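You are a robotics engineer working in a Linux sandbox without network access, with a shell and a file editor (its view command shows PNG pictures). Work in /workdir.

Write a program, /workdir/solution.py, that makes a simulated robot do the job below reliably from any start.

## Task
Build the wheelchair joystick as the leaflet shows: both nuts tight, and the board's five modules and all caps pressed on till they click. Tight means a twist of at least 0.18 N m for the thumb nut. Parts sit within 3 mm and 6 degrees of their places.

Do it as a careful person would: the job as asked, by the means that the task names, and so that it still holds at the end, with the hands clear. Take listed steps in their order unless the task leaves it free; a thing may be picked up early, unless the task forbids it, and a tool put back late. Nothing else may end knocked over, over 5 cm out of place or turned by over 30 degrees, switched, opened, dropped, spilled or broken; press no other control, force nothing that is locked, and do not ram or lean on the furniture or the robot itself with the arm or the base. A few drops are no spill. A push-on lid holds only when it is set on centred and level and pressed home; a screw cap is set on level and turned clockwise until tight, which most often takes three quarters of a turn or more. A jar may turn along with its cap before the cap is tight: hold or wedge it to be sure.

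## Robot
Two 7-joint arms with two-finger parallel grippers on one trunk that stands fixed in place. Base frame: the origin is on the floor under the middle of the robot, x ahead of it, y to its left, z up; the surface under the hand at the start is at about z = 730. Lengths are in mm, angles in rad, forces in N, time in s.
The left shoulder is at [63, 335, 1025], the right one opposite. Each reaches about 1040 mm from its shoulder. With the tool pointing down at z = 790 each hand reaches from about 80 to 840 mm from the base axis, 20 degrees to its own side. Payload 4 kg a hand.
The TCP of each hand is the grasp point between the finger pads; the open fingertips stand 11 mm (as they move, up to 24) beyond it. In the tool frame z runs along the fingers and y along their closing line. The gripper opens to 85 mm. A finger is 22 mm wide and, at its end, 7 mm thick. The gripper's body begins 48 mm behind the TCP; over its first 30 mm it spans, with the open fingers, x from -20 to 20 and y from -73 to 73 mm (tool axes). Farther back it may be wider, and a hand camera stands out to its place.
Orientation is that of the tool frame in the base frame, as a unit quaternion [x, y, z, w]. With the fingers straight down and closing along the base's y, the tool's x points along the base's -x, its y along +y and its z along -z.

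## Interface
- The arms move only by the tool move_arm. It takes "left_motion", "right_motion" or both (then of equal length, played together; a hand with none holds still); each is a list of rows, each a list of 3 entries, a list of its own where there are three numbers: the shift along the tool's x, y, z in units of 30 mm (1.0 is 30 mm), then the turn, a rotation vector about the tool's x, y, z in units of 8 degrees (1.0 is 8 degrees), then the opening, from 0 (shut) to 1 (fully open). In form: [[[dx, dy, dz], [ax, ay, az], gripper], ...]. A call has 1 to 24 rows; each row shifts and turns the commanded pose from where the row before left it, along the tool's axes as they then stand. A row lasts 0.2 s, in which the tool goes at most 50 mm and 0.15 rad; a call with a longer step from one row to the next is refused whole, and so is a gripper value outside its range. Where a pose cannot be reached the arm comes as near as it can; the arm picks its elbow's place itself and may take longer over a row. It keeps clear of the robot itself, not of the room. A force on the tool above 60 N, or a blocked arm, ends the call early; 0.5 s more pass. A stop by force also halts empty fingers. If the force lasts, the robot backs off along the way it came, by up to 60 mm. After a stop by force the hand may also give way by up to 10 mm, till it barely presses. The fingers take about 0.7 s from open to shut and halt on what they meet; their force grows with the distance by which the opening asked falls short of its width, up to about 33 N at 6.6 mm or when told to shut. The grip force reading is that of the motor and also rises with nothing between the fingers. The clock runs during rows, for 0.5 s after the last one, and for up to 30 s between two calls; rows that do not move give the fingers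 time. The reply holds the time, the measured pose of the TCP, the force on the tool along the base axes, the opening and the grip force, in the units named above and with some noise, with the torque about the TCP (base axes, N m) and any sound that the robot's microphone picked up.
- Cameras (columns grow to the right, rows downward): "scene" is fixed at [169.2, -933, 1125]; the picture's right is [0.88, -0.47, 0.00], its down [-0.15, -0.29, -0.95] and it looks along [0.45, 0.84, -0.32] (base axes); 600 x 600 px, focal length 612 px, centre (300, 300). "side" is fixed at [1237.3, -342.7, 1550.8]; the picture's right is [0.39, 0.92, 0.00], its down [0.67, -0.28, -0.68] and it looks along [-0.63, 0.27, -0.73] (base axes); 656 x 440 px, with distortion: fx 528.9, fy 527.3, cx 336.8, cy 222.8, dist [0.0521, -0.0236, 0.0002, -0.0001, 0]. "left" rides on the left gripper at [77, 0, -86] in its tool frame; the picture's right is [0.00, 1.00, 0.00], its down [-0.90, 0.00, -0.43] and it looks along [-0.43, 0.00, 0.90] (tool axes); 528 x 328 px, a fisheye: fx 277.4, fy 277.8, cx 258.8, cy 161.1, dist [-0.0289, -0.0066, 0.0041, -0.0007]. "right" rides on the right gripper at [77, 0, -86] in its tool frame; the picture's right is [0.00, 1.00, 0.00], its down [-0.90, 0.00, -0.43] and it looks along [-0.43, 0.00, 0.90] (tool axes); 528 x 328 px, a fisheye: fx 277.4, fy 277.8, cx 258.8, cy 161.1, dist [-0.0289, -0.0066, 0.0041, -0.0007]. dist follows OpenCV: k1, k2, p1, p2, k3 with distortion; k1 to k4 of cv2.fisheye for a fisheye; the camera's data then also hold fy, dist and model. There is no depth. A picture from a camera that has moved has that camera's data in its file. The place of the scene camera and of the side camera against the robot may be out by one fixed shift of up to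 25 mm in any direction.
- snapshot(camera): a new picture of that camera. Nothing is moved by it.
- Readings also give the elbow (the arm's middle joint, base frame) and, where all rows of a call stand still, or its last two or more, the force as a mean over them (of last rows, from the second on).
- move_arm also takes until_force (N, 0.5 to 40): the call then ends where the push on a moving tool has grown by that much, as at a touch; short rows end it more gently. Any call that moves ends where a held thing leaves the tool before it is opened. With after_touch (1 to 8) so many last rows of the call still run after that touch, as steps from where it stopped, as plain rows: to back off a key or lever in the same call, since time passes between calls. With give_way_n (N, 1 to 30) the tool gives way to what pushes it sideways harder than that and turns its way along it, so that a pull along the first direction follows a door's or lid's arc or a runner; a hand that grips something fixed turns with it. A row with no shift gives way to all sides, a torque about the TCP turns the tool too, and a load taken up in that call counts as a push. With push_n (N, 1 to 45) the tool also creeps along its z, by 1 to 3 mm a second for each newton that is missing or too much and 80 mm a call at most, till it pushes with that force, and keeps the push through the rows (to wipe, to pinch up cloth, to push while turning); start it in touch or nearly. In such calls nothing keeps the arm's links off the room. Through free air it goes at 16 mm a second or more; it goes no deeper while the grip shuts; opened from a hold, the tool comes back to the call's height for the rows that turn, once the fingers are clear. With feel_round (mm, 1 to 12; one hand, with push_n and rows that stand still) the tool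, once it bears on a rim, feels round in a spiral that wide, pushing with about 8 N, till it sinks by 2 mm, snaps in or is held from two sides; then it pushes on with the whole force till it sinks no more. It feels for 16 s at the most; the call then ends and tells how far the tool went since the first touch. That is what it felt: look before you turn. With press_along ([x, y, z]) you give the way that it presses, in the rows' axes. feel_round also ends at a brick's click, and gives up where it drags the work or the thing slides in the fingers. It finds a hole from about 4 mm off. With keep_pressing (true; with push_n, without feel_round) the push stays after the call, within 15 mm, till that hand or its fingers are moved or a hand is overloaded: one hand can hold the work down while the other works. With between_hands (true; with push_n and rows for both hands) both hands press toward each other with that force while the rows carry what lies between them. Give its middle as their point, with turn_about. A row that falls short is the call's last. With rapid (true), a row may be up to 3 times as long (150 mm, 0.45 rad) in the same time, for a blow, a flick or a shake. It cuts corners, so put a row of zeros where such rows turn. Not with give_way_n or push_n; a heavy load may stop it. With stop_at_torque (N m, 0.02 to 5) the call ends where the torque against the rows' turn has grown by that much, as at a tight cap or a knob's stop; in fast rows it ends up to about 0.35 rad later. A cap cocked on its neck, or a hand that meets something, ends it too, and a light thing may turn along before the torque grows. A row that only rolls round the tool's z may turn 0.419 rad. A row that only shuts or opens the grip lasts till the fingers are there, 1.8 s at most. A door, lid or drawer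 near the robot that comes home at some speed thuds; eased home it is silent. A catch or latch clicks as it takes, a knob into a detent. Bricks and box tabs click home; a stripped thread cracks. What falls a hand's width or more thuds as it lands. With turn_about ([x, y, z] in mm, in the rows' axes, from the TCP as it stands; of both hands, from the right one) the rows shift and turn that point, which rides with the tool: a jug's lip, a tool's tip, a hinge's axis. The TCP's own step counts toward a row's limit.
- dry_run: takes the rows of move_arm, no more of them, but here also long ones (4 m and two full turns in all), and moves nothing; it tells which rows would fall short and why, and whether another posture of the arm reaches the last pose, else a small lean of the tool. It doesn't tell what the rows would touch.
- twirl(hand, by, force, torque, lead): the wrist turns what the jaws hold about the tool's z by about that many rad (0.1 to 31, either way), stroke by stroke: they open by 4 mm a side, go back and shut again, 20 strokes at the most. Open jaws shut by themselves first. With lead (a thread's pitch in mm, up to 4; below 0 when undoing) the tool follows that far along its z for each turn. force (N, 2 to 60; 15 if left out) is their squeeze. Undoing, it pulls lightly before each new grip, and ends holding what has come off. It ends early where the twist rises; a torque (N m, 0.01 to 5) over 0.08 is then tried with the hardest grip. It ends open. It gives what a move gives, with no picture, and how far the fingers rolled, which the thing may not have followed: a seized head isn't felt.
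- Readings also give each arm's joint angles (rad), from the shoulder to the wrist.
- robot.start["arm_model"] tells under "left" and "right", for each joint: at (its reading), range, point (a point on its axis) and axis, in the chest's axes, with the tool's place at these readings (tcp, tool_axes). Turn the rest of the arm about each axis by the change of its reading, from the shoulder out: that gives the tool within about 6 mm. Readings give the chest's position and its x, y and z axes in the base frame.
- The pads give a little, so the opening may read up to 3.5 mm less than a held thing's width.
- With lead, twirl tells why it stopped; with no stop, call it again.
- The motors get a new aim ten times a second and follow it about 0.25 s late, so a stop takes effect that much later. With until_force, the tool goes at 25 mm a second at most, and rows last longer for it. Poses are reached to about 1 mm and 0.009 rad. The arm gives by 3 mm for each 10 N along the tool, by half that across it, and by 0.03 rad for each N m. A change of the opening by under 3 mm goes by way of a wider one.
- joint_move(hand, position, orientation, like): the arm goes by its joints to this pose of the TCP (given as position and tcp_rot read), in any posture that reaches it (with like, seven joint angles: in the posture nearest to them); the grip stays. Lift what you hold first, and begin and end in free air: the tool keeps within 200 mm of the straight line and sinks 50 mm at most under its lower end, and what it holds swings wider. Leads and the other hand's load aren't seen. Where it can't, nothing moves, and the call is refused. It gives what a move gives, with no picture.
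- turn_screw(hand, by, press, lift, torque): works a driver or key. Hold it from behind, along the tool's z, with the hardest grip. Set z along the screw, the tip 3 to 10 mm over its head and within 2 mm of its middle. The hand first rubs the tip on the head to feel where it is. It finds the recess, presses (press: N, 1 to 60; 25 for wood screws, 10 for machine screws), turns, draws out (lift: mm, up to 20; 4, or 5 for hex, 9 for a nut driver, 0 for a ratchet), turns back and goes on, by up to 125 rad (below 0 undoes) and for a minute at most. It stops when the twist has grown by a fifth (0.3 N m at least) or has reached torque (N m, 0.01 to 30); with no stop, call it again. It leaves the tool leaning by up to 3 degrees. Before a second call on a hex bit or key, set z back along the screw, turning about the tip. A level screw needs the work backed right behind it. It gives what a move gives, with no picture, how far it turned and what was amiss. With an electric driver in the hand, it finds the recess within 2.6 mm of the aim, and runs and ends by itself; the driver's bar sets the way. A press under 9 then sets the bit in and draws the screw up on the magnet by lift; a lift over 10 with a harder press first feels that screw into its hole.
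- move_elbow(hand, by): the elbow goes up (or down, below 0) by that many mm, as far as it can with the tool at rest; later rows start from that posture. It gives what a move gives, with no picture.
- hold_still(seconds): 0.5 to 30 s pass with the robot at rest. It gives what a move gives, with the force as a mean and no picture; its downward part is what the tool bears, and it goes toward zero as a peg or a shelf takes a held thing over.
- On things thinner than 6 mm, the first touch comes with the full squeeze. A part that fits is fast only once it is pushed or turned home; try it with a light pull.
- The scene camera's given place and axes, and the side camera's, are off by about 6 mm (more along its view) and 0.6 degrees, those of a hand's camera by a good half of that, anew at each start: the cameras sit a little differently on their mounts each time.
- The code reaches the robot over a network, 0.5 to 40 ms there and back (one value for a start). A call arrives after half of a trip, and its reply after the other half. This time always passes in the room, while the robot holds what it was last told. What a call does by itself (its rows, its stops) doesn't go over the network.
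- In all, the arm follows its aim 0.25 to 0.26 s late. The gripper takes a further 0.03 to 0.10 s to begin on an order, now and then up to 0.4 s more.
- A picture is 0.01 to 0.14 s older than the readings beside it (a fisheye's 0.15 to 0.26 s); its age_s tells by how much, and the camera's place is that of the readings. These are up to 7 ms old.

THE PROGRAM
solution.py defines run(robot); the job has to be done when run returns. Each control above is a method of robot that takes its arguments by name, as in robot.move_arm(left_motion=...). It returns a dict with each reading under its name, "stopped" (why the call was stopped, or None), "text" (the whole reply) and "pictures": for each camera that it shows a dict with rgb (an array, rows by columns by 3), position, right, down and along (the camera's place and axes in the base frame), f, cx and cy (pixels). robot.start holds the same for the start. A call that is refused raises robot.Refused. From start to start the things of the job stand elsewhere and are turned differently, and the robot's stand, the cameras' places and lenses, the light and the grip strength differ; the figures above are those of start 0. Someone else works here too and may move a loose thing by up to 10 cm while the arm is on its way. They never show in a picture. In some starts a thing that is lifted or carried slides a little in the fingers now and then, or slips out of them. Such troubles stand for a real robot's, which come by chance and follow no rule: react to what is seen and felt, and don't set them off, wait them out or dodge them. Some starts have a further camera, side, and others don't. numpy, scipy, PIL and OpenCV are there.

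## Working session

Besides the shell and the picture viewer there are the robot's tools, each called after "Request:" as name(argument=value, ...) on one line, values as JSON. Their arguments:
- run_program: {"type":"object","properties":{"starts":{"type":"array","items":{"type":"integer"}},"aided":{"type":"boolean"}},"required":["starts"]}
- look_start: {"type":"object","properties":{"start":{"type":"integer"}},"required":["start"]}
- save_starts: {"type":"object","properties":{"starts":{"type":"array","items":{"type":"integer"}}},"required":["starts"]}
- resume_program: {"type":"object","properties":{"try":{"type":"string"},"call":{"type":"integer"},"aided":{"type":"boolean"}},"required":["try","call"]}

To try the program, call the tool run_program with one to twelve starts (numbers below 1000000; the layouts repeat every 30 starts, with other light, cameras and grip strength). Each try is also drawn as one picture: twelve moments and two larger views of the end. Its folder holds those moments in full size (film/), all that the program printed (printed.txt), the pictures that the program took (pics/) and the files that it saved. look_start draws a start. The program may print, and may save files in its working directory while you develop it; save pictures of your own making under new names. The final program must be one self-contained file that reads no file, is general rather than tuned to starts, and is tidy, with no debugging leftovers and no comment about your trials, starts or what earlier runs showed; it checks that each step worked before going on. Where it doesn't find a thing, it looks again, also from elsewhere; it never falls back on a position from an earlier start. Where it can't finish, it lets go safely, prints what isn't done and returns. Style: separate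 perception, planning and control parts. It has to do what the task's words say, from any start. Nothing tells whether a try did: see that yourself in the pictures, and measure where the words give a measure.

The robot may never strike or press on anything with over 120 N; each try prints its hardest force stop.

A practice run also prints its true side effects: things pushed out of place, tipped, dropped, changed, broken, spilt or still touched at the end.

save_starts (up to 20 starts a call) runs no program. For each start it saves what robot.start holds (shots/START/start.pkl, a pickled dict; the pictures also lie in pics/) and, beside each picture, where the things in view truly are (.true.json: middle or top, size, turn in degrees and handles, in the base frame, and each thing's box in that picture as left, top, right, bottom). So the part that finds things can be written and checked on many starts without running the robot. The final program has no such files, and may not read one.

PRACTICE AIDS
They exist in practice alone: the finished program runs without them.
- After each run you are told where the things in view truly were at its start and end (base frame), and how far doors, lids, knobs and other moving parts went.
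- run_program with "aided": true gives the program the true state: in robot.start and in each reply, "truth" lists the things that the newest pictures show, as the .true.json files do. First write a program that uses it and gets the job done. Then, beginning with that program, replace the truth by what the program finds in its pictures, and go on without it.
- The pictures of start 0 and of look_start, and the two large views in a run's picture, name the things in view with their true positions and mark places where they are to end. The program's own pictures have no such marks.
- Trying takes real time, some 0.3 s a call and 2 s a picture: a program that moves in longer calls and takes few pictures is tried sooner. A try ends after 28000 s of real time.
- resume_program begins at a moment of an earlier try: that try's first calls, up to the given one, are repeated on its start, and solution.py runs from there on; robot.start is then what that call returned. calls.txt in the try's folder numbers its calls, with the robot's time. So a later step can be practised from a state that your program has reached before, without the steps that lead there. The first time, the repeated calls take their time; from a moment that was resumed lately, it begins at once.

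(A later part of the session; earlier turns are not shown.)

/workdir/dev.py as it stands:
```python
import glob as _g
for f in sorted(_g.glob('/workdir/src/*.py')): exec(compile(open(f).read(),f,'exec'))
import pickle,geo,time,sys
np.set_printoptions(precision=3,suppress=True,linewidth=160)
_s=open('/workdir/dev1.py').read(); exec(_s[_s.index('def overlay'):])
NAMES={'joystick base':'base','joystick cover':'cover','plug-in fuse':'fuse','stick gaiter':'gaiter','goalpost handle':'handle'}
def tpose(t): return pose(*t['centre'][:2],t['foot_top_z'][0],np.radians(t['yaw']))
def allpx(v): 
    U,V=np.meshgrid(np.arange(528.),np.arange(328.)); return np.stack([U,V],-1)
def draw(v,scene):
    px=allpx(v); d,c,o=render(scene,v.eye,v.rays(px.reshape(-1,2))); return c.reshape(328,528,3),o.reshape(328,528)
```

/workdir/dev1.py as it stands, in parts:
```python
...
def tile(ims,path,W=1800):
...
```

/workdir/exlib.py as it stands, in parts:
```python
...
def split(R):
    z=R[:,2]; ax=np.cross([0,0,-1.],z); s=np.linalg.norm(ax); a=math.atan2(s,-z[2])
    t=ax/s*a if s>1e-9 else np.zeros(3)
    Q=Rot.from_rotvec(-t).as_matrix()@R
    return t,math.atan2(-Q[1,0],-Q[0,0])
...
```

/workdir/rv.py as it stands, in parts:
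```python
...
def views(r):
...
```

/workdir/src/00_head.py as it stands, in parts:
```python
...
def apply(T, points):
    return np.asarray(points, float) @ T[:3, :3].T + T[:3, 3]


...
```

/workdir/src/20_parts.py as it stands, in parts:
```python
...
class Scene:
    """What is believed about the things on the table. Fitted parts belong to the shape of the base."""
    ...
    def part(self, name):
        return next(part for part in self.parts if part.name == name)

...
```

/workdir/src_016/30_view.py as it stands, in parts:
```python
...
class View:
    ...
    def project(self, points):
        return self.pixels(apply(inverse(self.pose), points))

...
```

```bash
cd /workdir && cat src/10_shape.py src/30_view.py; cat mk.sh; cat devlog.py
```

```text
# ======================================================================================
# Shapes: boxes and turned profiles, in a frame at the middle of each thing's foot
# ======================================================================================

def hit_boxes(boxes, eye, rays):
    """Distance (nan for a miss) and normal where each ray meets its box."""
    t = ((boxes - eye) / rays[:, None]).T
    near, far = np.minimum(t[:, 0], t[:, 1]), np.maximum(t[:, 0], t[:, 1])
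    enter = np.maximum(np.maximum(near[0], near[1]), near[2])
    leave = np.minimum(np.minimum(far[0], far[1]), far[2])
    return np.where(enter < leave, enter, np.nan), (near == enter).T


def hit_rings(rings, eye, rays):
    """Distance (nan for a miss) and normal where each ray meets its slice of a cone."""
    (x, y, r0, z0, r1, z1), (dx, dy, dz) = rings.T, rays.T
    z1 = np.where(z0 == z1, z0 + np.abs(r1 - r0) / 500, z1)
    ex, ey, slope = eye[0] - x, eye[1] - y, (r1 - r0) / (z1 - z0)
    r = r0 + slope * (eye[2] - z0)
    a, b = dx * dx + dy * dy - (slope * dz) ** 2 + 1e-12, ex * dx + ey * dy - r * slope * dz
    square = b * b - a * (ex * ex + ey * ey - r * r)
    roots = (np.array([[-1.0], [1.0]]) * np.sqrt(np.where(square > 0, square, np.nan)) - b) / a
    heights = eye[2] + roots * dz
    t = np.fmin(*np.where((heights - z0) * (heights - z1) <= 0, roots, np.nan))
    return t, np.column_stack([ex + t * dx, ey + t * dy, -slope * (r + slope * t * dz)])


class Shape:
    """A rigid thing as coloured boxes and rings, which can be ray traced and has edges."""

    def __init__(self, spacing=1.6):
        self.spacing = spacing
        self.blocks, self.slices, self.lines, self.circles = [], [], [], []

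    def block(self, x, y, z, colour):
        """A box without edges of its own; x, y and z are pairs of limits."""
        self.blocks.append((np.array([x, y, z], float).T, colour))
        return self

    def outline(self, x, y, z):
        corners = np.array([(x[0], y[0], z), (x[1], y[0], z), (x[1], y[1], z), (x[0], y[1], z)], float)
        self.lines += [corners[[i - 1, i]] for i in range(4)]
        return self

    def cage(self, x, y, z):
        self.lines += [np.array([(a, b, z[0]), (a, b, z[1])], float) for a in x for b in y]
        return self.outline(x, y, z[0]).outline(x, y, z[1])

    def box(self, x, y, z, colour):
        return self.block(x, y, z, colour).cage(x, y, z)

    def label(self, x, y, z, colour):
        return self.block(x, y, (z - 0.1, z + 0.05), colour).outline(x, y, z + 0.05)

    def frame(self, x, y, z, wall, colour):
        """Four walls round the opening x by y, with a lead-in at the top."""
        xo, yo = (x[0] - wall, x[1] + wall), (y[0] - wall, y[1] + wall)
        throat = z[1] - 1.5
        for thick, zs in ((wall, (z[0], throat)), (wall / 3, (throat, z[1]))):
            for side in (0, 1):
                inward = thick if side == 0 else -thick
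                self.block(sorted((xo[side], xo[side] + inward)), yo, zs, colour)
                self.block(xo, sorted((yo[side], yo[side] + inward)), zs, colour)
        return self.cage(xo, yo, z).outline(x, y, z[0]).outline(x, y, throat)

    def turned(self, x, y, profile, colour):
        """A surface round the vertical through (x, y); the profile lists (radius, height)."""
        self.slices += [(np.array([x, y, *a, *b], float), colour) for a, b in zip(profile, profile[1:])]
        self.circles += [np.array([x, y, z, r], float) for r, z in profile if r > 0]
        return self

    def spot(self, x, y, radius, z, colour):
        return self.turned(x, y, [(radius, z + 0.08), (0, z + 0.08)], colour)

    def joined(self, other, shift):
        """A new shape of this one and the other, shifted."""
        both, (x, y, z) = Shape(self.spacing), shift
        both.blocks = self.blocks + [(box + shift, colour) for box, colour in other.blocks]
        both.slices = self.slices + [(ring + (x, y, 0, z, 0, z), colour) for ring, colour in other.slices]
        both.lines = self.lines + [line + shift for line in other.lines]
        both.circles = self.circles + [circle + (x, y, z, 0) for circle in other.circles]
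        return both.finish()

    def finish(self):
        self.boxes = np.array([box for box, _ in self.blocks]).reshape(-1, 2, 3)
        self.rings = np.array([ring for ring, _ in self.slices]).reshape(-1, 6)
        self.colours = np.array([colour for _, colour in self.blocks + self.slices], float)
        x, y, r0, z0, r1, z1 = self.rings.T
        outer = np.maximum(r0, r1)
        self.centres = np.vstack([self.boxes.mean(1), np.c_[x, y, (z0 + z1) / 2]])
        self.halves = np.vstack([(self.boxes[:, 1] - self.boxes[:, 0]) / 2, np.c_[outer, 0 * x, abs(z1 - z0) / 2]])
        points, tangents = [], []
        for a, b in self.lines:
            count = int(np.clip(np.linalg.norm(b - a) / self.spacing, 2, 60))
            points.append(a + np.outer((np.arange(count) + 0.5) / count, b - a))
            tangents.append(np.tile(unit(b - a), (count, 1)))
        for x, y, z, r in self.circles:
            angles = np.linspace(0, 2 * math.pi, int(np.clip(6.3 * r / self.spacing, 10, 60)), False)
            c, s = np.cos(angles), np.sin(angles)
            points.append(np.c_[x + r * c, y + r * s, np.full_like(c, z)])
            tangents.append(np.c_[-s, c, 0 * c])
        self.points, self.tangents = np.vstack(points), np.vstack(tangents)
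        self.low, self.high = self.points.min(0), self.points.max(0)
        self.corners = np.array(list(itertools.product(*zip(self.low, self.high))))
        self.middle = (self.low + self.high) / 2
        self.radius = np.linalg.norm(self.points - self.middle, axis=1).max() + 1
        return self

    def edges(self, eye):
        """Points and directions of the creases and of the outlines as seen from eye."""
        points, tangents = [self.points], [self.tangents]
        for x, y, r0, z0, r1, z1 in self.rings:
            if abs(z1 - z0) < 3.5:
                continue
            away = math.hypot(eye[0] - x, eye[1] - y)
            cosine = (r0 + (r1 - r0) * (eye[2] - z0) / (z1 - z0)) / max(away, 1e-6)
            if abs(cosine) > 0.97:
                continue
            share = np.linspace(0, 1, int(np.clip(abs(z1 - z0) / self.spacing, 2, 20)) + 2)[1:-1]
            for side in (-1, 1):
                angle = math.atan2(eye[1] - y, eye[0] - x) + side * math.acos(cosine)
                a, b = (np.array([x + r * math.cos(angle), y + r * math.sin(angle), z])
                        for r, z in ((r0, z0), (r1, z1)))
                points.append(a + np.outer(share, b - a))
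                tangents.append(np.tile(unit(b - a), (len(share), 1)))
        return np.vstack(points), np.vstack(tangents)

    def trace(self, eye, rays):
        """The rays from eye that meet the shape, with the distance, colour and normal of the first hit."""
        towards = self.centres - eye
        piece, ray = np.nonzero((towards @ rays.T) ** 2 > (towards ** 2 - self.halves ** 2).sum(1)[:, None])
        along, count = rays[ray] + 1e-12, np.searchsorted(piece, len(self.boxes))
        distance, normal = map(np.concatenate, zip(
            hit_boxes(self.boxes[piece[:count]], eye, along[:count]),
            hit_rings(self.rings[piece[count:] - len(self.boxes)], eye, along[count:])))
        depth = np.full(len(rays), np.inf)
        hits = np.flatnonzero(distance > 0)
        np.minimum.at(depth, ray[hits], distance[hits])
        first = hits[distance[hits] == depth[ray[hits]]]
        facing = -np.sign((normal[first] * along[first]).sum(1, keepdims=True))
        return ray[first], distance[first], self.colours[piece[first]], unit(normal[first]) * facing

    def distance(self, points, most):
        """How near the nearest of the points comes to the shape, up to most; rings count as solid."""
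        points = points[((points > self.low - most) & (points < self.high + most)).all(1)]
        if not len(points):
            return most
        x, y, z = np.abs(points.T[:, None] - self.centres.T[:, :, None])
        rings = slice(len(self.boxes), None)
        x[rings], y[rings] = np.hypot(x[rings], y[rings]), 0
        outside = sum(np.maximum(d - half[:, None], 0) ** 2 for d, half in zip((x, y, z), self.halves.T))
        return min(most, math.sqrt(outside.min()))


def gap(a, at_a, b, at_b, most):
    """The distance between two shapes at their poses, up to most; zero if they meet."""
    a_in_b = inverse(at_b) @ at_a
    if np.linalg.norm(np.maximum(np.abs(apply(a_in_b, a.middle) - b.middle) - b.high + b.middle, 0)) > a.radius + most:
        return most
    return min(b.distance(apply(a_in_b, a.points), most), a.distance(apply(inverse(a_in_b), b.points), most))
# ======================================================================================
# Perception: pictures, and what a scene of shapes would look like in them
# ======================================================================================

CAMERA_PLACE = np.array([77.0, 0.0, -86.0])
CAMERA_AXES = np.array([[0, -0.9026, -0.4305], [1, 0, 0], [0, -0.4305, 0.9026]])
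HUES = np.array([[0.707, 0.408], [-0.707, 0.408], [0.0, -0.816]])


def render(scene, eye, rays):
    """Distance, colour and index into scene (a list of shape and pose; -1: table) along rays."""
    depth = np.where(rays[:, 2] < -1e-3, (TABLE - eye[2]) / np.minimum(rays[:, 2], -1e-3), 1e5) + 0.01
    colour, owner = np.tile(TABLE_TOP, (len(rays), 1)), np.full(len(rays), -1)
    for index, (shape, T) in enumerate(scene):
        towards = apply(T, shape.middle) - eye
        near = np.flatnonzero(towards @ towards - (rays @ towards) ** 2 < shape.radius ** 2)
        if len(near):
            hit, distance, paint, normal = shape.trace(apply(inverse(T), eye), rays[near] @ T[:3, :3])
            first = distance < depth[near[hit]]
            light = 0.6 + 0.4 * (normal[first] @ T[2, :3])
            hit = near[hit[first]]
            depth[hit], colour[hit], owner[hit] = distance[first], paint[first] * light[:, None], index
    return depth, colour, owner


def features(colours):
    """Colours, as shares of the table's, turned into brightness and two hues that are zero on the table."""
    level = colours.mean(-1, keepdims=True)
    hue = 5 * (colours @ HUES) / (level + 0.25)
    hue /= 1 + np.linalg.norm(hue, axis=-1, keepdims=True)
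    return np.concatenate([level - 1, hue], -1).astype(np.float32)


def blur(image, sigma):
    return cv2.GaussianBlur(image.astype(np.float32), (0, 0), sigma)


class Mount:
    """Where a hand camera sits on its tool; refined by calibration."""

    def __init__(self):
        self.pose = np.eye(4)
        self.pose[:3, :3], self.pose[:3, 3] = Rotation.from_matrix(CAMERA_AXES).as_matrix(), CAMERA_PLACE


class View:
    """One picture of a hand camera, with the pose and the opening of its tool, and what that carries."""

    def __init__(self, picture, position, opening, mount, load=()):
        self.rgb = picture["rgb"].astype(np.float32)
        self.focal = np.array([picture["f"], picture["fy"]])
        self.centre = np.array([picture["cx"], picture["cy"]])
        self.distortion = np.array(picture["dist"], float)
        axes = np.column_stack([picture["right"], picture["down"], picture["along"]])
        self.tool = np.eye(4)
        self.tool[:3, :3] = Rotation.from_matrix(axes @ CAMERA_AXES.T).as_matrix()
        self.tool[:3, 3] = position
        self.opening, self.mount = opening, mount
        self.carried = [(shape, self.tool @ hold) for shape, hold in load]

    @property
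    def pose(self):
        return self.tool @ self.mount.pose

    @property
    def eye(self):
        return self.pose[:3, 3]

    def _bend(self, angle):
        return angle * np.polyval(np.r_[self.distortion[::-1], 1.0], angle * angle)

    def pixels(self, local):
        """Pixels of points that are given in the camera's own frame."""
        across = np.hypot(local[..., 0], local[..., 1]) + 1e-9
        scale = self._bend(np.minimum(np.arctan2(across, local[..., 2]), 1.5)) / across
        return local[..., :2] * scale[..., None] * self.focal + self.centre

    def project(self, points):
        return self.pixels(apply(inverse(self.pose), points))

    def rays(self, pixels):
        plane = (np.asarray(pixels, float) - self.centre) / self.focal
        bent = np.linalg.norm(plane, axis=-1, keepdims=True) + 1e-9
        angles = np.linspace(0, 1.5, 300)
        angle = np.interp(bent, self._bend(angles), angles)
        return np.concatenate([plane / bent * np.sin(angle), np.cos(angle)], -1) @ self.pose[:3, :3].T

    def sample(self, image, pixels):
        grid = np.ascontiguousarray(pixels, np.float32).reshape(len(pixels), -1, 2)
        values = cv2.remap(image, grid, None, cv2.INTER_CUBIC, borderMode=cv2.BORDER_CONSTANT)
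        return values.reshape(pixels.shape[:-1] + image.shape[2:])

    def shows(self, pixels):
        """Whether pixels lie inside the picture and its dark corners, and not on the hand."""
        return self.sample(self.unmasked, pixels) > 0.9

    @cached_property
    def unmasked(self):
        rows, columns = self.rgb.shape[:2]
        pixels = np.stack(np.meshgrid(np.arange(0.5, columns, 2), np.arange(0.5, rows, 2)), -1)
        hand = [(hand_shape(round(self.opening), 2.0), self.tool)]
        free = render(hand, self.eye, self.rays(pixels).reshape(-1, 3))[2].reshape(pixels.shape[:2]) < 0
        free &= np.linalg.norm(pixels - self.centre, axis=-1) < 268
        free[[0, -1]] = free[:, [0, -1]] = False
        return cv2.resize(free.astype(np.float32), (columns, rows))

    @cached_property
    def features(self):
        return features(self.rgb / self.backdrop())

    def backdrop(self):
        """What the picture would look like with nothing but bare table in it."""
        smooth = blur(self.rgb, 1.5)
        level = smooth.mean(-1) + 1
        tint = smooth / level[..., None]
        red, green, blue = np.moveaxis(smooth, -1, 0)
        creamy = (self.unmasked > 0.9) & (red > 0.94 * green) & (red < 1.2 * green) & (blue > 0.76 * green)
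        creamy &= (blue < 0.95 * np.maximum(red, green)) & (level > 90)
        if creamy.sum() < 2000:
            creamy = self.unmasked > 0.9
        bright = creamy & (level >= np.median(level[creamy]))
        table_tint, table_level = np.median(tint[bright], 0), np.median(level[bright])
        bare = (np.linalg.norm(tint - table_tint, axis=-1) < 0.035) & (level > 0.6 * table_level)
        bare &= self.unmasked > 0.9
        light = (blur(level * bare, 16) + 0.02 * table_level) / (blur(bare, 16) + 0.02)
        return light[..., None] * table_tint
#!/bin/sh
# mk.sh [dev]: builds solution.py
cd /workdir; python3 - "$@" <<'P'
import sys,glob
s='\n\n'.join(open(f).read().rstrip('\n')+'\n' for f in sorted(glob.glob('src/*.py')))
if len(sys.argv)>1:
    s+=open('devlog.py').read().replace("exec(open('/workdir/spies.py').read())",open('spies.py').read())
    for f in sys.argv[2:]: s+='\n'+open(f).read()
open('solution.py','w').write(s); print(len(s.splitlines()),'lines')
P


# ---------------------------------------------------------------- development logging
import pickle as _pk, sys as _sys, time as _time, traceback as _tb
_LOG = open('log.txt', 'w'); _PICS = open('views.pkl', 'wb'); _MOVES = open('moves.pkl', 'wb'); _S = dict(job=None, n=0, calls=0, t=0)
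def log(*a):
    print(*a, file=_LOG, flush=True)
def _where(skip=2):
    f = _sys._getframe(skip); names = []
    while f and len(names) < 6:
        n = f.f_code.co_name
        if n in ('build', 'run'): break
        if n not in ('play', 'install', '_wrapped', 'call'): names.append(n)
        f = f.f_back
    return '.'.join(names[::-1])
def _f(v, n=1): return '[' + ' '.join('%.*f' % (n, x) for x in v) + ']'
class _Robot:
    def __init__(s, r): s.r = r; s.start = r.start; s.Refused = r.Refused
    def __getattr__(s, name):
        def call(**kw):
            rep = getattr(s.r, name)(**kw); _S['calls'] += 1
            h = 'left' if 'left_motion' in kw or kw.get('camera') == 'left' or kw.get('hand') == 'left' else 'right'
            _S['t'] = rep.get('t', _S['t'])
            if name == 'snapshot':
                job = _S['job']; arm = job.arms.get(kw['camera']); sc = job.scene; pic = dict(rep['pictures'][kw['camera']])
                pic['rgb'] = cv2.imencode('.png', pic['rgb'])[1]
                if arm:
                    pic.update(tcp=arm.reading('position'), width=min(85., arm.width), hand=h, name=_where(), truth=rep.get('truth', []), t=_S['t'], call=_S['calls'],
                           mount=arm.mount.pose.copy(), load=(arm.load.part.name, arm.load.hold.copy()) if arm.load else None,
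                           belief={p.name: p.pose for p in (*sc.parts, sc.rest, sc.leaflet)}, fitted=[p.name for p in sc.parts if p.fitted])
                    _pk.dump(pic, _PICS); _PICS.flush()
                log('#%d t%.0f PIC %d %s %s' % (_S['calls'], _S['t'], _S['n'], h, _where())); _S['n'] += 1; _S['truth'] = rep.get('truth', [])
            else:
                _pk.dump(dict(name=name, kw=kw, where=_where(), hand=h, aim=_S.get('aim'), rep={k: v for k, v in rep.items() if k not in ('pictures',)}), _MOVES); _MOVES.flush()
                o = ' '.join('%s=%s' % (k, round(v, 2) if isinstance(v, float) else v) for k, v in kw.items() if 'motion' not in k)
                extra = [l for l in rep['text'].splitlines() if l.startswith('heard') or 'short' in l or 'felt' in l]
                R = Rotation.from_quat(rep[h + '_tcp_rot']).as_matrix()
                log('#%d t%.0f %s %s r%d %s p%s y%.2f w%.1f F%s Tz%.2f %s %s' % (_S['calls'], _S['t'], h[0], _where(), len(kw.get(h + '_motion', [])), o, _f(rep[h + '_position']) + (' e' + _f(rep[h + '_position'] - _S['aim'][:3, 3]) if _S.get('aim') is not None and np.linalg.norm(rep[h + '_position'] - _S['aim'][:3, 3]) < 15 else ''),
                    math.atan2(-R[1, 0], -R[0, 0]), rep[h + '_gripper_width'], _f(rep.get(h + '_mean force', rep[h + '_wrist_force'])), rep[h + '_wrist_torque'][2],
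                    'STOP ' + rep['stopped'][:150] if rep['stopped'] else '', ' | '.join(extra)[:300]))
            return rep
        return call
def _spy(name, show):
    old = globals()[name]
    def _wrapped(*a, **k):
        t = _time.process_time(); out = old(*a, **k)
        try: log('   >', name, show(out, *a, **k), 'cpu %.1f' % (_time.process_time() - t))
        except Exception as e: log('   >', name, 'logerr', repr(e))
        return out
    globals()[name] = _wrapped
def _p(T): return 'None' if T is None else '%s yaw %.1f lean %.1f' % (_f(T[:3, 3]), math.degrees(yaw_of(T)), math.degrees(lean_of(T)))
def _true(T):
    if T is None: return ''
    t = min(_S.get('truth') or [None], key=lambda t: t and math.dist(t['centre'][:2], T[:2, 3]) + 0.3 * abs(t['foot_top_z'][0] - T[2, 3]))
    return '' if t is None else 'TRUE %s %s z%.0f yaw %.0f tilt %.0f' % (t['name'], _f(t['centre'][:2], 0), t['foot_top_z'][0], t['yaw'], t['tilt'])
exec(open('/workdir/spies.py').read())
_print = print
def print(*a, **k):
    _print(*a, **k)
    if 'file' not in k: _print('***', *a, file=_LOG, flush=True)
_init = Job.__init__
def _job_init(self, robot): _init(self, robot); _S['job'] = self
Job.__init__ = _job_init
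_rows = Arm.rows
def _arm_rows(self, poses, step): _S['aim'] = poses[-1]; return _rows(self, poses, step)
Arm.rows = _arm_rows
_run = run
def run(robot):
    try: _run(_Robot(robot))
    except Exception: print(_tb.format_exc())
    print('time %.0f calls %d pics %d cpu %.0f' % (_S['t'], _S['calls'], _S['n'], _time.process_time()))
```

```bash
cd /workdir && cat spies.py x2.py lg2.sh; ls runs | tail -12
```

```text
_spy('locate', lambda T, view, scene, thing: '%s %s moved %s %s' % (thing.name, _p(T), '' if T is None else _f((T - thing.pose)[:2, 3]), _true(T)))
_spy('calibrate', lambda r, views, things: 'residual %.2f mount %s %s' % (r, _f((inverse(Mount().pose) @ views[0].mount.pose)[:3, 3]), _f(np.degrees(turn_of(inverse(Mount().pose) @ views[0].mount.pose)), 2)))
_spy('review', lambda gone, *a: [t.name for t in gone])
_spy('search', lambda r, table, scene, wanted: ''.join('\n        %s %s %s' % (t.name, _p(t.pose), _true(t.pose)) for t in wanted) if len(wanted) < 4 else 'missing %s' % [t.name for t in wanted if t.pose is None])
_spy('measure_seat', lambda r, view, scene, part: '%s off %s %s' % (part.name, _f((inverse(scene.base.pose @ part.seat) @ r[0])[:3, 3], 2), _p(r[0])))
_spy('plan_transfer', lambda t, scene, part, a: part.name + (' none' if t is None else ' %s cost %.1f open %.1f %s' % (t.hand, t.pick.cost, t.pick.opening, 'ferry to ' + _f(t.spot.tool[:2, 3], 0) if t.spot else '')))
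_spy('plan_stroke', lambda r, *a: '%.2f' % r[1])
_spy('still_there', lambda r, view, scene, part: '%s %s score %.2f off %s' % (part.name, r, *(lambda m: (m[0], _f((m[1] - part.pose)[:2, 3])))(match(view, part.shape, [part.pose], 8, scene.shapes(part), light=0.8))))
_spy('measure_fitted', lambda T, view, scene, part: '%s %s' % (part.name, 'None' if T is None else _p(inverse(scene.base.pose @ part.seat) @ T)))
_spy('measure_turned', lambda T, view, scene, part: '%s %s' % (part.name, _p(inverse(scene.base.pose @ part.seat) @ T)))
def _close(self, part):
    arm = self.arm
    T = min(plan_vantages(self.scene, arm.hand, part.pose[:3, 3], 87, arm.bodies), key=lambda v: v[0] + 0.2 * abs(roll_of(arm.hand, v[1]) - arm.roll))[1]
    self.travel(T, 34, rest=3)
    if not self.measure(arm.look(), part): raise Setback('close look failed')
def _topple(self, part, times):
    """lays a part down by the reverse of the righting move"""
    sc = self.scene
    for k in range(times):
        if part.pose is None: self.seek(part); _close(self, part)
        def plan(p):
            opts = []
            widths = {g.yaw: g.width for g in part.grips}
            T = part.pose; middle = apply(T, part.shape.middle)
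            for same, (yaw, width), flip in itertools.product(part.equivalents(T), list(widths.items())[:1], (0, math.pi)):
                closing = (same @ pose(yaw=yaw + flip))[:3, 1]; after = part.resting(rigid(turn=math.pi / 2 * closing) @ T)
                if abs(closing[2]) > 0.1 or after[2, 2] > T[2, 2] - 0.5: continue
                tips = pose(*middle, math.atan2(-closing[0], closing[1])) @ rigid(turn=(0, -0.55, 0)) @ DOWNWARD @ pose(z=6)
                for lying in (np.eye(4), after @ inverse(T)):
                    tips = shifted(tips, lying[2, :3] * max(0, TABLE + 2 - apply(lying @ tips, [(-11, 0, 0), (11, 0, 0)])[:, 2].min()))
                hold = inverse(backed(tips, finger_tip(width))) @ T
                for hand in HANDS:
                    for pick in stops_at(hand, [T], hold, width, sc.shapes(part), LOOK_BACK):
                        opts.append((pick.cost + 0.3 * (hand != self.arm.hand) + 0.1 * abs(roll_of(hand, pick.tool) - math.pi), Transfer(part, hand, pick, hold, width), shifted(after, [*T[:2, 3], 0])))
            for _, t, after in sorted(opts, key=lambda o: o[0])[:3]:
                t.spot = plan_spot(sc, part, t.hand, t.hold, t.width, after, WORK_PLACE)
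                if t.spot: return t
            raise Setback('no way to topple')
        self.plan = plan
        try: self.set_down(self.pick(plan(part)).spot)
        finally: del self.plan
        part.lose()
def _right(self, part):
    troubled = False
    for _ in range(6):
        try:
            if troubled: self.recover()
            troubled = False
            if part.pose is None: self.seek(part); _close(self, part)
            if lean_of(part.pose) < 0.3: return print('upright', part.name)
            self.set_down(self.pick(self.plan(part)).spot); part.lose()
        except Setback as e: print('Setback', e); troubled = True
def _lane_topple(self, names):
    for n, times in names:
        part = self.scene.part(n)
        try:
            _topple(self, part, times); print('toppled', n, times)
        except Setback as e: print('Setback (toppling)', n, e); self.recover()
        try: _right(self, part)
        except Failure as e: print('Failure', e)
def _tighten(self, first, stroke, wide):
    arm = self.arm; second = _S.setdefault('nuts', 0); _S['nuts'] += 1
    def yaw(tag):
        arm.look(); t = [t for t in _S['truth'] if 'nut' in t['name'] and math.dist(t['centre'][:2], arm.pose[:2, 3]) < 14]
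        log('XX %s yaw %s' % (tag, t[0]['yaw'] if t else None))
    def back(w=wide, to=None):
        arm.turn(roll_of(arm.hand, arm.pose) - roll_of(arm.hand, first) or 0.01, w, rest=1); arm.move([first if to is None else to], 5, rest=1)
    a = min(stroke, 2.4)
    def rows(step, n): return [arm.row(turn=(0, 0, step))] * n
    def fast():
        for i in range(3): arm.turn(a, 0); back()
        yaw('fast')
    def medium():
        for i in range(2): arm.set_opening(0); arm.play(rows(0.15, int(a / 0.15))); back()
        yaw('medium')
    def rapid():
        for i in range(3): arm.set_opening(0); arm.play(rows(0.45, int(a / 0.45)), rapid=True); back()
        yaw('rapid')
    def flying():
        for i in range(4):
            back(wide + 12); arm.opening = 0; arm.play(rows(0.3 + 0.03 * i, int(a / 0.41))); back()
        yaw('flying')
    def jerks():
        arm.set_opening(0); arm.play((rows(0.2, 1) + [arm.row()]) * int(a / 0.2)); back(); yaw('jerks')
    def offset(dx, dy):
        for i in range(2):
            back(wide + 4, first @ pose(dx, dy)); arm.set_opening(0); arm.play(rows(0.3, 4)); back(wide + 4)
        yaw('offset %d %d' % (dx, dy))
    def high():
        for i in range(2): back(wide, shifted(first, UP * 6)); arm.turn(a, 0); back()
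        yaw('high')
    def lean():
        for i in range(2): arm.set_opening(0); arm.play([arm.row(turn=(0.03, 0, 0))] + rows(0.3, 4)); back()
        yaw('lean')
    def top(push):
        up = shifted(first, UP * 16); back(wide, up); arm.set_opening(11, 2); arm.advance(shifted(up, -UP * 10), 2, 3)
        arm.play([arm.row()] * 3 + rows(0.15, 6), push_n=push); T = arm.reading('wrist_torque')[2]; arm.move([shifted(arm.pose, UP * 15)], 5); back(wide, up); back(); yaw('top %d T%.2f' % (push, T))
    yaw('stopped'); fast(); fast()
    for f in ([medium, rapid, jerks, flying, high, lambda: offset(4, 0), lambda: offset(0, 2), lean, lambda: top(25), lambda: top(40)] if not second else
              [lambda: offset(0, 2), lambda: offset(-4, 0), flying, lean, high, rapid, jerks, fast, fast, lambda: top(30)]):
        try: f()
        except Setback as e: log('XX setback', e)
    return True
Job.tighten = _tighten
def _build(self):
    x = _S.get('lane') or self.arm.pose[0, 3]
    self.survey(); b = self.scene.base.pose
    near = lambda x, y: math.dist(b[:2, 3], (x, y)) < 12
    if near(583, -76):
        for n in ('cover', 'first thumb nut', 'second thumb nut'): self.install(self.scene.part(n))
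    elif near(506, -24): _lane_topple(self, [('red cap', 1), ('fuse', 1), ('stick unit', 1), ('blue cap', 2), ('relay', 2)])
    elif near(543, -17): _lane_topple(self, [('first thumb nut', 1), ('radio module', 1), ('handle cap', 2), ('buzzer', 2), ('display', 1)])
    else: _lane_topple(self, [('centring cone', 2), ('second thumb nut', 2), ('fuse', 2), ('display', 2), ('radio module', 2)])
Job.build = _build
#!/bin/sh
# perception story of a run
grep -h "PIC\|locate\|TRUE\|\*\*\*\|short\|STOP.*block\|still_there.*False" runs/$(echo $1 | sed 's/_/_start/')/log.txt | sed -n "$2,$3p" | sed -e 's/ cpu [0-9.]*$//; s/  */ /g; s/^#[0-9]* t[0-9]* //; s/moved \[[^]]*\]//; s/\.0\b//g; s/_lane_topple.//; s/_build.//; s/ > //' | awk '/^PIC/{printf "\n%s %s ",$2,$4; next}{printf "%s | ",substr($0,1,150)}'
015_start10
015_start4
015_start7
015_start8
016_start12
016_start14
016_start4
016_start8
017_start12
017_start14
017_start4
017_start8
```

```bash
cd /workdir && ./lg2.sh 017_12 13 140; echo; echo ======; ./lg2.sh 017_14 13 140
```

```text
12 _topple.pick.look locate first thumb nut [532.3 -395.8 730] yaw -0 lean 0  TRUE thumb nut [533 -395] z730 yaw -71 tilt 0 | 
13 _topple.pick.look *** toppled first thumb nut 1 | 
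14 _right.seek.look_round.look  first thumb nut [457.1 -45.1 742.7] yaw 7.7 lean 90 TRUE thumb nut [464 -44] z726 yaw -90 tilt 90 | r _right._close.travel.move r20 p[462.7 -42.6 875.7] y-1.59 w34.1 F[0.4 -0.3 0.9] Tz0.06 right hand out of reach, approached as far as the arm can: ro | 
15 _right._close.look locate first thumb nut [456.7 -44.9 742.7] yaw 0.1 lean 90  TRUE thumb nut [464 -44] z726 yaw -90 tilt 90 | 
16 _right.pick.look locate first thumb nut [455 -43.9 743.7] yaw 180 lean 180  TRUE thumb nut [464 -44] z726 yaw -90 tilt 90 | *** Setback the first thumb nut has to be reached in another way | r _right.pick.use.park.travel.move r15 p[414.6 -463.4 972.6] y-2.31 w39.1 F[-0.3 0.5 -0.5] Tz0.03 right hand out of reach, approached as far as the ar | 
17 _right.pick.look locate first thumb nut [470.4 -43.7 742.7] yaw -179.4 lean 90  TRUE thumb nut [464 -44] z726 yaw -90 tilt 90 | 
18 _right.pick.look 
19 _right.seek.look_round.look  first thumb nut [470.9 -20 730] yaw 0 lean 0 TRUE thumb nut [471 -20] z730 yaw 96 tilt 0 | 
20 _right._close.look locate first thumb nut [471.3 -19.8 730] yaw -0 lean 0  TRUE thumb nut [471 -20] z730 yaw 96 tilt 0 | *** upright first thumb nut | 
21 _topple.pick.look locate radio module [404 64.1 730] yaw 168.7 lean 0  TRUE radio module [404 64] z730 yaw 170 tilt 0 | 
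22 _topple.pick.look *** toppled radio module 1 | 
23 _right.seek.look_round.look  radio module [431.4 33.5 733.9] yaw 25.9 lean 90 TRUE radio module [441 38] z730 yaw 100 tilt 90 | 
24 _right._close.look locate radio module [451 41.5 733.8] yaw 4.9 lean 90  TRUE radio module [441 38] z730 yaw 100 tilt 90 | 
25 _right.pick.look locate radio module [450.3 41 733.8] yaw 21 lean 90  TRUE radio module [441 38] z730 yaw 100 tilt 90 | 
26 _right.pick.look 
27 _right.seek.look_round.look  radio module [451.6 41.4 730] yaw 25.9 lean 0 TRUE radio module [452 41] z730 yaw 20 tilt 0 | 
28 _right._close.look locate radio module [451.6 41.2 750.7] yaw -160.1 lean 180  TRUE radio module [452 41] z730 yaw 20 tilt 0 | 
29 _right.pick.look locate radio module [451.2 40.8 750.7] yaw -160.1 lean 180  TRUE radio module [452 41] z730 yaw 20 tilt 0 | 
30 _right.pick.look 
31 _right.seek.look_round.look  radio module [450.3 49.6 733.9] yaw -154.1 lean 90 TRUE radio module [441 45] z730 yaw 160 tilt 90 | 
32 _right._close.look locate radio module [451.1 48.8 733.8] yaw 38 lean 90  TRUE radio module [441 45] z730 yaw 160 tilt 90 | 
33 _right.pick.look locate radio module [450.1 48.5 733.8] yaw -167.1 lean 90  TRUE radio module [441 45] z730 yaw 160 tilt 90 | 
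34 _right.pick.look 
35 _right.seek.look_round.look  radio module [450.4 40.7 730] yaw 25.9 lean 0 TRUE radio module [450 40] z730 yaw 21 tilt 0 | 
36 _right._close.look locate radio module [450.3 40.2 750.7] yaw -159.2 lean 180  TRUE radio module [450 40] z730 yaw 21 tilt 0 | 
37 _right.pick.look locate radio module [449.3 39.7 750.7] yaw -159.8 lean 180  TRUE radio module [450 40] z730 yaw 21 tilt 0 | 
38 _right.pick.look 
39 _right.seek.look_round.look  radio module [450.9 48.7 733.9] yaw -154.1 lean 90 TRUE radio module [442 44] z730 yaw -149 tilt 90 | 
40 _right._close.look locate radio module [451.8 47.6 733.8] yaw 70.4 lean 90  TRUE radio module [442 44] z730 yaw -149 tilt 90 | 
41 _right.pick.look locate radio module [450.8 47.2 733.8] yaw -156.8 lean 90  TRUE radio module [442 44] z730 yaw -149 tilt 90 | 
42 _right.pick.look 
43 _right.seek.look_round.look  radio module [451.1 40.2 730] yaw 25.9 lean 0 TRUE radio module [451 39] z730 yaw 21 tilt 0 | 
44 _right._close.look locate radio module [451 40.1 750.7] yaw -158.7 lean 180  TRUE radio module [451 39] z730 yaw 21 tilt 0 | 
45 _right.pick.look locate radio module [449.7 39.4 750.7] yaw -157.9 lean 180  TRUE radio module [451 39] z730 yaw 21 tilt 0 | 
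46 _right.pick.look 
47 _topple.pick.look locate handle cap [358.3 -540.6 730] yaw -0 lean 0  TRUE handle cap [359 -541] z730 yaw 2 tilt 0 | 
48 _topple.pick.look 
49 _topple.seek.look_round.look  handle cap [439.6 -78.6 730] yaw 0 lean 0 TRUE handle cap [440 -79] z728 yaw 60 tilt 90 | r _topple._close.travel.move r20 p[442.3 -79.8 871.1] y-1.52 w33.7 F[0.4 -1.2 -0.5] Tz-0.02 right hand out of reach, approached as far as the arm can: | 
50 _topple._close.look locate handle cap [448.4 -81.3 739.8] yaw -25.5 lean 90  TRUE handle cap [440 -79] z728 yaw 60 tilt 90 | 
51 _topple.pick.look locate handle cap [432.9 -74.9 739.8] yaw 150 lean 90  TRUE handle cap [440 -79] z728 yaw 60 tilt 90 | r _topple.pick.travel.move r12 p[438.7 -77 869.9] y-1.38 w33.7 F[-0.2 -0.8 0.8] Tz0.01 right hand out of reach, approached as far as the arm can: row  | r _topple.pick.advance r22 until_force=4 p[438.1 -77 869.1] y-1.38 w33.7 F[-0.4 0.1 0.4] Tz-0.02 right hand out of reach, approached as far as the arm | r _topple.pick.move r24 p[437.1 -77.5 869.1] y-1.38 w33.7 F[-1.7 0.2 1.3] Tz0.02 right hand out of reach, approached as far as the arm can: row 1 (row | 
52 _topple.pick.look *** Setback (toppling) handle cap the fingers did not shut on the handle cap | 
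53 _right.pick.look locate handle cap [433.2 -74.9 739.8] yaw 149.8 lean 90  TRUE handle cap [440 -79] z728 yaw 60 tilt 90 | 
54 _right.pick.look 
55 _right.seek.look_round.look  handle cap [430 -60.3 730] yaw 0 lean 0 TRUE handle cap [430 -60] z730 yaw 138 tilt 180 | r _right._close.travel.move r19 p[428.4 -59 869] y-1.46 w33.9 F[-1 -0.1 -0.2] Tz0.01 right hand out of reach, approached as far as the arm can: row 9  | 
56 _right._close.look locate handle cap [430.6 -61.5 730] yaw 0 lean 0  TRUE handle cap [430 -60] z730 yaw 138 tilt 180 | *** upright handle cap | r _topple.pick.use.park.travel.move r14 p[407 -394.4 956.7] y-2.00 w33.9 F[-0.4 -1 -0.6] Tz-0.03 right hand out of reach, approached as far as the arm | 
57 _topple.pick.look locate buzzer [564.4 327.8 730] yaw -0 lean 0  TRUE buzzer [564 328] z730 yaw 103 tilt 0 | 
58 _topple.pick.look 
59 _topple.seek.look_round.look  buzzer [425.2 73.3 730] yaw 0 lean 0 TRUE buzzer [426 73] z726 yaw 150 tilt 90 | 
60 _topple._close.look locate buzzer [422 67.2 739.9] yaw -118.4 lean 90  TRUE buzzer [426 73] z726 yaw 150 tilt 90 | 
61 _topple.pick.look locate buzzer [429.3 79.3 739.9] yaw 58.4 lean 90  TRUE buzzer [426 73] z726 yaw 150 tilt 90 | 
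62 _topple.pick.look *** toppled buzzer 2 | 
63 _right.seek.look_round.look  buzzer [408.2 19.3 730] yaw 0 lean 0 TRUE buzzer [408 19] z730 yaw 170 tilt 180 | 
64 _right._close.look locate buzzer [408.7 19.5 730] yaw -0 lean 0  TRUE buzzer [408 19] z730 yaw 170 tilt 180 | *** upright buzzer | 
65 _topple.pick.look locate display [349 416.1 730] yaw -1.6 lean 0  TRUE display [349 416] z730 yaw 178 tilt 0 | 
66 _topple.pick.look *** toppled display 1 | 
67 _right.seek.look_round.look  display [370 265 745.9] yaw 116.3 lean 90 TRUE display [383 274] z730 yaw -74 tilt 90 | 
68 _right._close.look locate display [389.1 261.3 740.9] yaw -27.3 lean 90  TRUE display [383 274] z730 yaw -74 tilt 90 | 
69 _right.pick.look locate display [389 260.8 740.9] yaw -14.4 lean 90  TRUE display [383 274] z730 yaw -74 tilt 90 | 
70 _right.pick.look 
71 _right.seek.look_round.look  display [410 101.3 730] yaw 52.7 lean 0 TRUE display [410 101] z730 yaw 57 tilt 0 | 
72 _right._close.look locate display [409.6 101.3 730] yaw 56.4 lean 0  TRUE display [410 101] z730 yaw 57 tilt 0 | *** upright display | *** The joystick is built. | *** time 753 calls 341 pics 73 | 
======

12 _topple.pick.look locate centring cone [276.1 -172.3 730] yaw 0 lean 0  TRUE centring cone [275 -173] z730 yaw -145 tilt 0 | 
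13 _topple.pick.look *** Setback (toppling) centring cone the fingers did not shut on the centring cone | *** upright centring cone | 
14 _topple.pick.look locate second thumb nut [403.9 -378.3 730] yaw -0 lean 0  TRUE thumb nut [404 -379] z730 yaw -79 tilt 0 | 
15 _topple.pick.look 
16 _topple.seek.look_round.look  second thumb nut [515 -152.9 742.7] yaw 95.8 lean 90 TRUE thumb nut [514 -147] z728 yaw 14 tilt 90 | 
17 _topple._close.look locate second thumb nut [515.9 -152.5 742.7] yaw -79.2 lean 90  TRUE thumb nut [514 -147] z728 yaw 14 tilt 90 | 
18 _topple.pick.look locate second thumb nut [513.1 -140.5 742.7] yaw 103.5 lean 90  TRUE thumb nut [514 -147] z728 yaw 14 tilt 90 | 
19 _topple.pick.look *** toppled second thumb nut 2 | 
20 _right.seek.look_round.look 
21 _right._close.look locate second thumb nut [551.6 -60.1 730] yaw -0 lean 0   | *** upright second thumb nut | 
22 _topple.pick.look locate fuse [573.1 313.9 730] yaw 147.1 lean 0   | 
23 _topple.pick.look 
24 _topple.seek.look_round.look 
25 _topple._close.look locate fuse [550.4 300.1 733.8] yaw -76.4 lean 90   | *** Setback (toppling) fuse no way to topple | 
26 _right.pick.look locate fuse [550.2 299.3 733.8] yaw 71.1 lean 90   | 
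27 _right.pick.look 
28 _right.seek.look_round.look 
29 _right._close.look locate fuse [550.1 301.3 730] yaw 86.7 lean 0   | *** upright fuse | 
30 _topple.pick.look locate display [385.1 487.5 730] yaw 87.1 lean 0   | 
31 _topple.pick.look 
32 _topple.seek.look_round.look 
33 _topple._close.look locate display [369.1 259.9 740.9] yaw 103.7 lean 90   | 
34 _topple.pick.look locate display [369.2 259.8 740.9] yaw -59.8 lean 90   | 
35 _topple.pick.look *** toppled display 2 | 
36 _right.seek.look_round.look 
37 _right._close.look locate display [329.9 219.5 758] yaw -94.7 lean 180   | 
38 _right.pick.look locate display [328.8 219 758] yaw -94.6 lean 180   | 
39 _right.pick.look l _right.set_down.travel.move r19 p[330.9 185.4 808.5] y-2.84 w21.9 F[-0.2 0.3 -0.7] Tz-0.01 left hand out of reach, approached as far as the arm can: | l _right.set_down.advance r21 until_force=3 p[330.1 185.3 802.8] y-2.83 w21.9 F[0.3 0.3 -0.4] Tz-0.02 left hand out of reach, approached as far as the | 
40 _right.seek.look_round.look 
41 _right._close.look locate display [277.7 204.1 730] yaw 68.4 lean 0   | *** upright display | 
42 _topple.seek.look_round.look 
43 _topple.seek.look_round.look 
44 _topple._close.look locate radio module [262.2 135.5 750.7] yaw -70.4 lean 180   | *** Setback (toppling) radio module no way to topple | 
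45 _right.pick.look locate radio module None moved  | *** Setback the radio module has been moved | 
46 _right.seek.look_round.look 
47 _right.seek.look_round.look 
48 _right.seek.overview.look 
49 _right.seek.overview.look 
50 _right.seek.overview.look 
51 _right.seek.overview.look 
52 _right.seek.overview.look 
53 _right.seek.overview.look 
54 _right.seek.<genexpr>.look_round.look 
55 _right.seek.<genexpr>.look_round.look 
56 _right.seek.<genexpr>.look_round.look 
57 _right.seek.<genexpr>.look_round.look 
58 _right.seek.<genexpr>.look_round.look 
59 _right.seek.<genexpr>.look_round.look *** Failure the radio module was not found | *** The joystick is built. | *** time 562 calls 228 pics 60 | 
```

```bash
cd /workdir && cat rv.py | head -60; ./lg2.sh 017_8 13 140 | grep -n "close.look" | cut -c1-170
```

```text
"""loads the views of a run"""
exec(open('/workdir/dev.py').read())
import glob
def rundir(r):
    r=str(r); return r if '/' in r else sorted(glob.glob('/workdir/runs/%s_start%s'%(('*',r) if '_' not in r else tuple(r.split('_')))))[-1]
def views(r):
    out=[]; f=open(rundir(r)+'/views.pkl','rb'); parts={p.name:p for p in make_parts()}
    while True:
        try: p=pickle.load(f)
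        except Exception: break
        p['rgb']=cv2.imdecode(p['rgb'],1); m=Mount(); m.pose=p['mount']
        v=View(p,p['tcp'],p['width'],m,[(parts[p['load'][0]].shape,p['load'][1])] if p['load'] else [])
        v.raw=p; v.name=p['name']; v.hand=p['hand']; v.truth=p['truth']; v.i=len(out); out.append(v)
    return out
def scene_of(v):
    sc=Scene()
    for p in (*sc.parts,sc.rest,sc.leaflet): p.pose=v.raw['belief'].get(p.name)
    for p in sc.parts:
        if p.name in v.raw['fitted']: sc.attach(p)
    return sc
def img(v,label=None,crop=None):
    im=v.rgb[::-1,::-1,::-1].astype(np.uint8).copy()
    if crop: x0,y0,x1,y1,s=crop; im=cv2.resize(im[y0:y1,x0:x1],None,fx=s,fy=s,interpolation=cv2.INTER_CUBIC)
    cv2.putText(im,label or '%d %s'%(v.i,v.name[-28:]),(5,im.shape[0]-8),0,0.5,(0,0,255),1,cv2.LINE_AA); return im
if __name__=='__main__' and len(sys.argv)>1 and sys.argv[0]=='rv.py':
    ims=[]; crop=None
    for a in sys.argv[1:]:
        if a.startswith('c='): crop=tuple(map(int,a[2:].split(','))); continue
        r,idx=a.split(':'); V=views(r); ims+=[img(V[int(i)],'%s:%s %s'%(r,i,V[int(i)].name[-22:]),crop) for i in idx.split(',')]
    tile(ims,'/workdir/tmp/a.png',1600)
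5:15 _right._close.look locate red cap [418.6 -106.4 738.9] yaw -136.5 lean 90  TRUE thumb nut [406 -4] z730 yaw 104 tilt 0 | 
9:19 _right._close.look locate red cap [429.5 -100.8 730] yaw 0 lean 0  TRUE thumb nut [406 -4] z730 yaw 104 tilt 0 | *** upright red cap | 
13:23 _right._close.look locate fuse [449.1 81.1 733.8] yaw -57.1 lean 90  TRUE plug-in fuse [440 80] z730 yaw 173 tilt 90 | l _right.pick.use.park.travel.move r13 p[413.
17:27 _right._close.look locate fuse [429.8 61.1 730] yaw 126.2 lean 0  TRUE plug-in fuse [430 61] z730 yaw 123 tilt 0 | *** upright fuse | l _topple.pick.travel.move r20
20:30 _right._close.look locate stick unit [675.6 3.4 730] yaw 20.1 lean 0  TRUE stick unit [676 4] z730 yaw 20 tilt 0 | *** upright stick unit | l _topple.pick.use.park.
24:34 _topple._close.look locate blue cap [530.1 -273.1 738.9] yaw -87.1 lean 90  TRUE handle cap [584 -252] z730 yaw 93 tilt 0 | 
29:39 _right._close.look locate blue cap [408.7 -160.1 730] yaw 0 lean 0  TRUE stick gaiter [341 -242] z730 yaw -145 tilt 0 | *** upright blue cap | r _topple.pick.use.pa
33:43 _topple._close.look locate relay [432.1 136.2 737.9] yaw 117.9 lean 90  TRUE relay [441 138] z730 yaw 5 tilt 90 | l _topple.pick.travel.move r18 p[449.8 140.9 848.7
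```

```bash
cd /workdir && cat > t29.py <<'E'
exec(open('/workdir/rv.py').read().split("if __name__")[0])
items=[('017_12',28,'radio module'),('017_12',21,'radio module'),('017_12',24,'radio module'),('017_12',56,'handle cap'),('017_12',47,'handle cap'),('017_12',64,'buzzer'),('017_12',57,'buzzer'),('017_12',16,'first thumb nut'),('017_12',12,'first thumb nut'),
('017_14',21,'second thumb nut'),('017_14',37,'display'),('017_14',34,'display'),('017_14',44,'radio module'),('017_8',39,'blue cap'),('017_8',19,'red cap'),('017_8',34,'blue cap'),('017_8',43,'relay'),('017_12',51,'handle cap')]
ims=[];C={}
for r,i,n in items:
    V=C.setdefault(r,None) or views(r); C[r]=V; v=V[i]; T=v.raw['belief'][n]; sh=Scene().part(n).shape
    u,w=v.project(apply(T,sh.middle)[None])[0]; h=38
    im=cv2.getRectSubPix(v.rgb[...,::-1].astype(np.uint8),(2*h,2*h),(float(u),float(w)))
    im=cv2.resize(im[::-1,::-1],None,fx=3.4,fy=3.4,interpolation=cv2.INTER_CUBIC); cv2.putText(im,'%s:%d %s'%(r[4:],i,n),(3,14),0,0.45,(0,0,255),1,cv2.LINE_AA); ims.append(im)
tile(ims,'/workdir/tmp/a.png',1600)
E
export OMP_NUM_THREADS=1 OPENBLAS_NUM_THREADS=1; python3 t29.py
```

```text
(no output)
```

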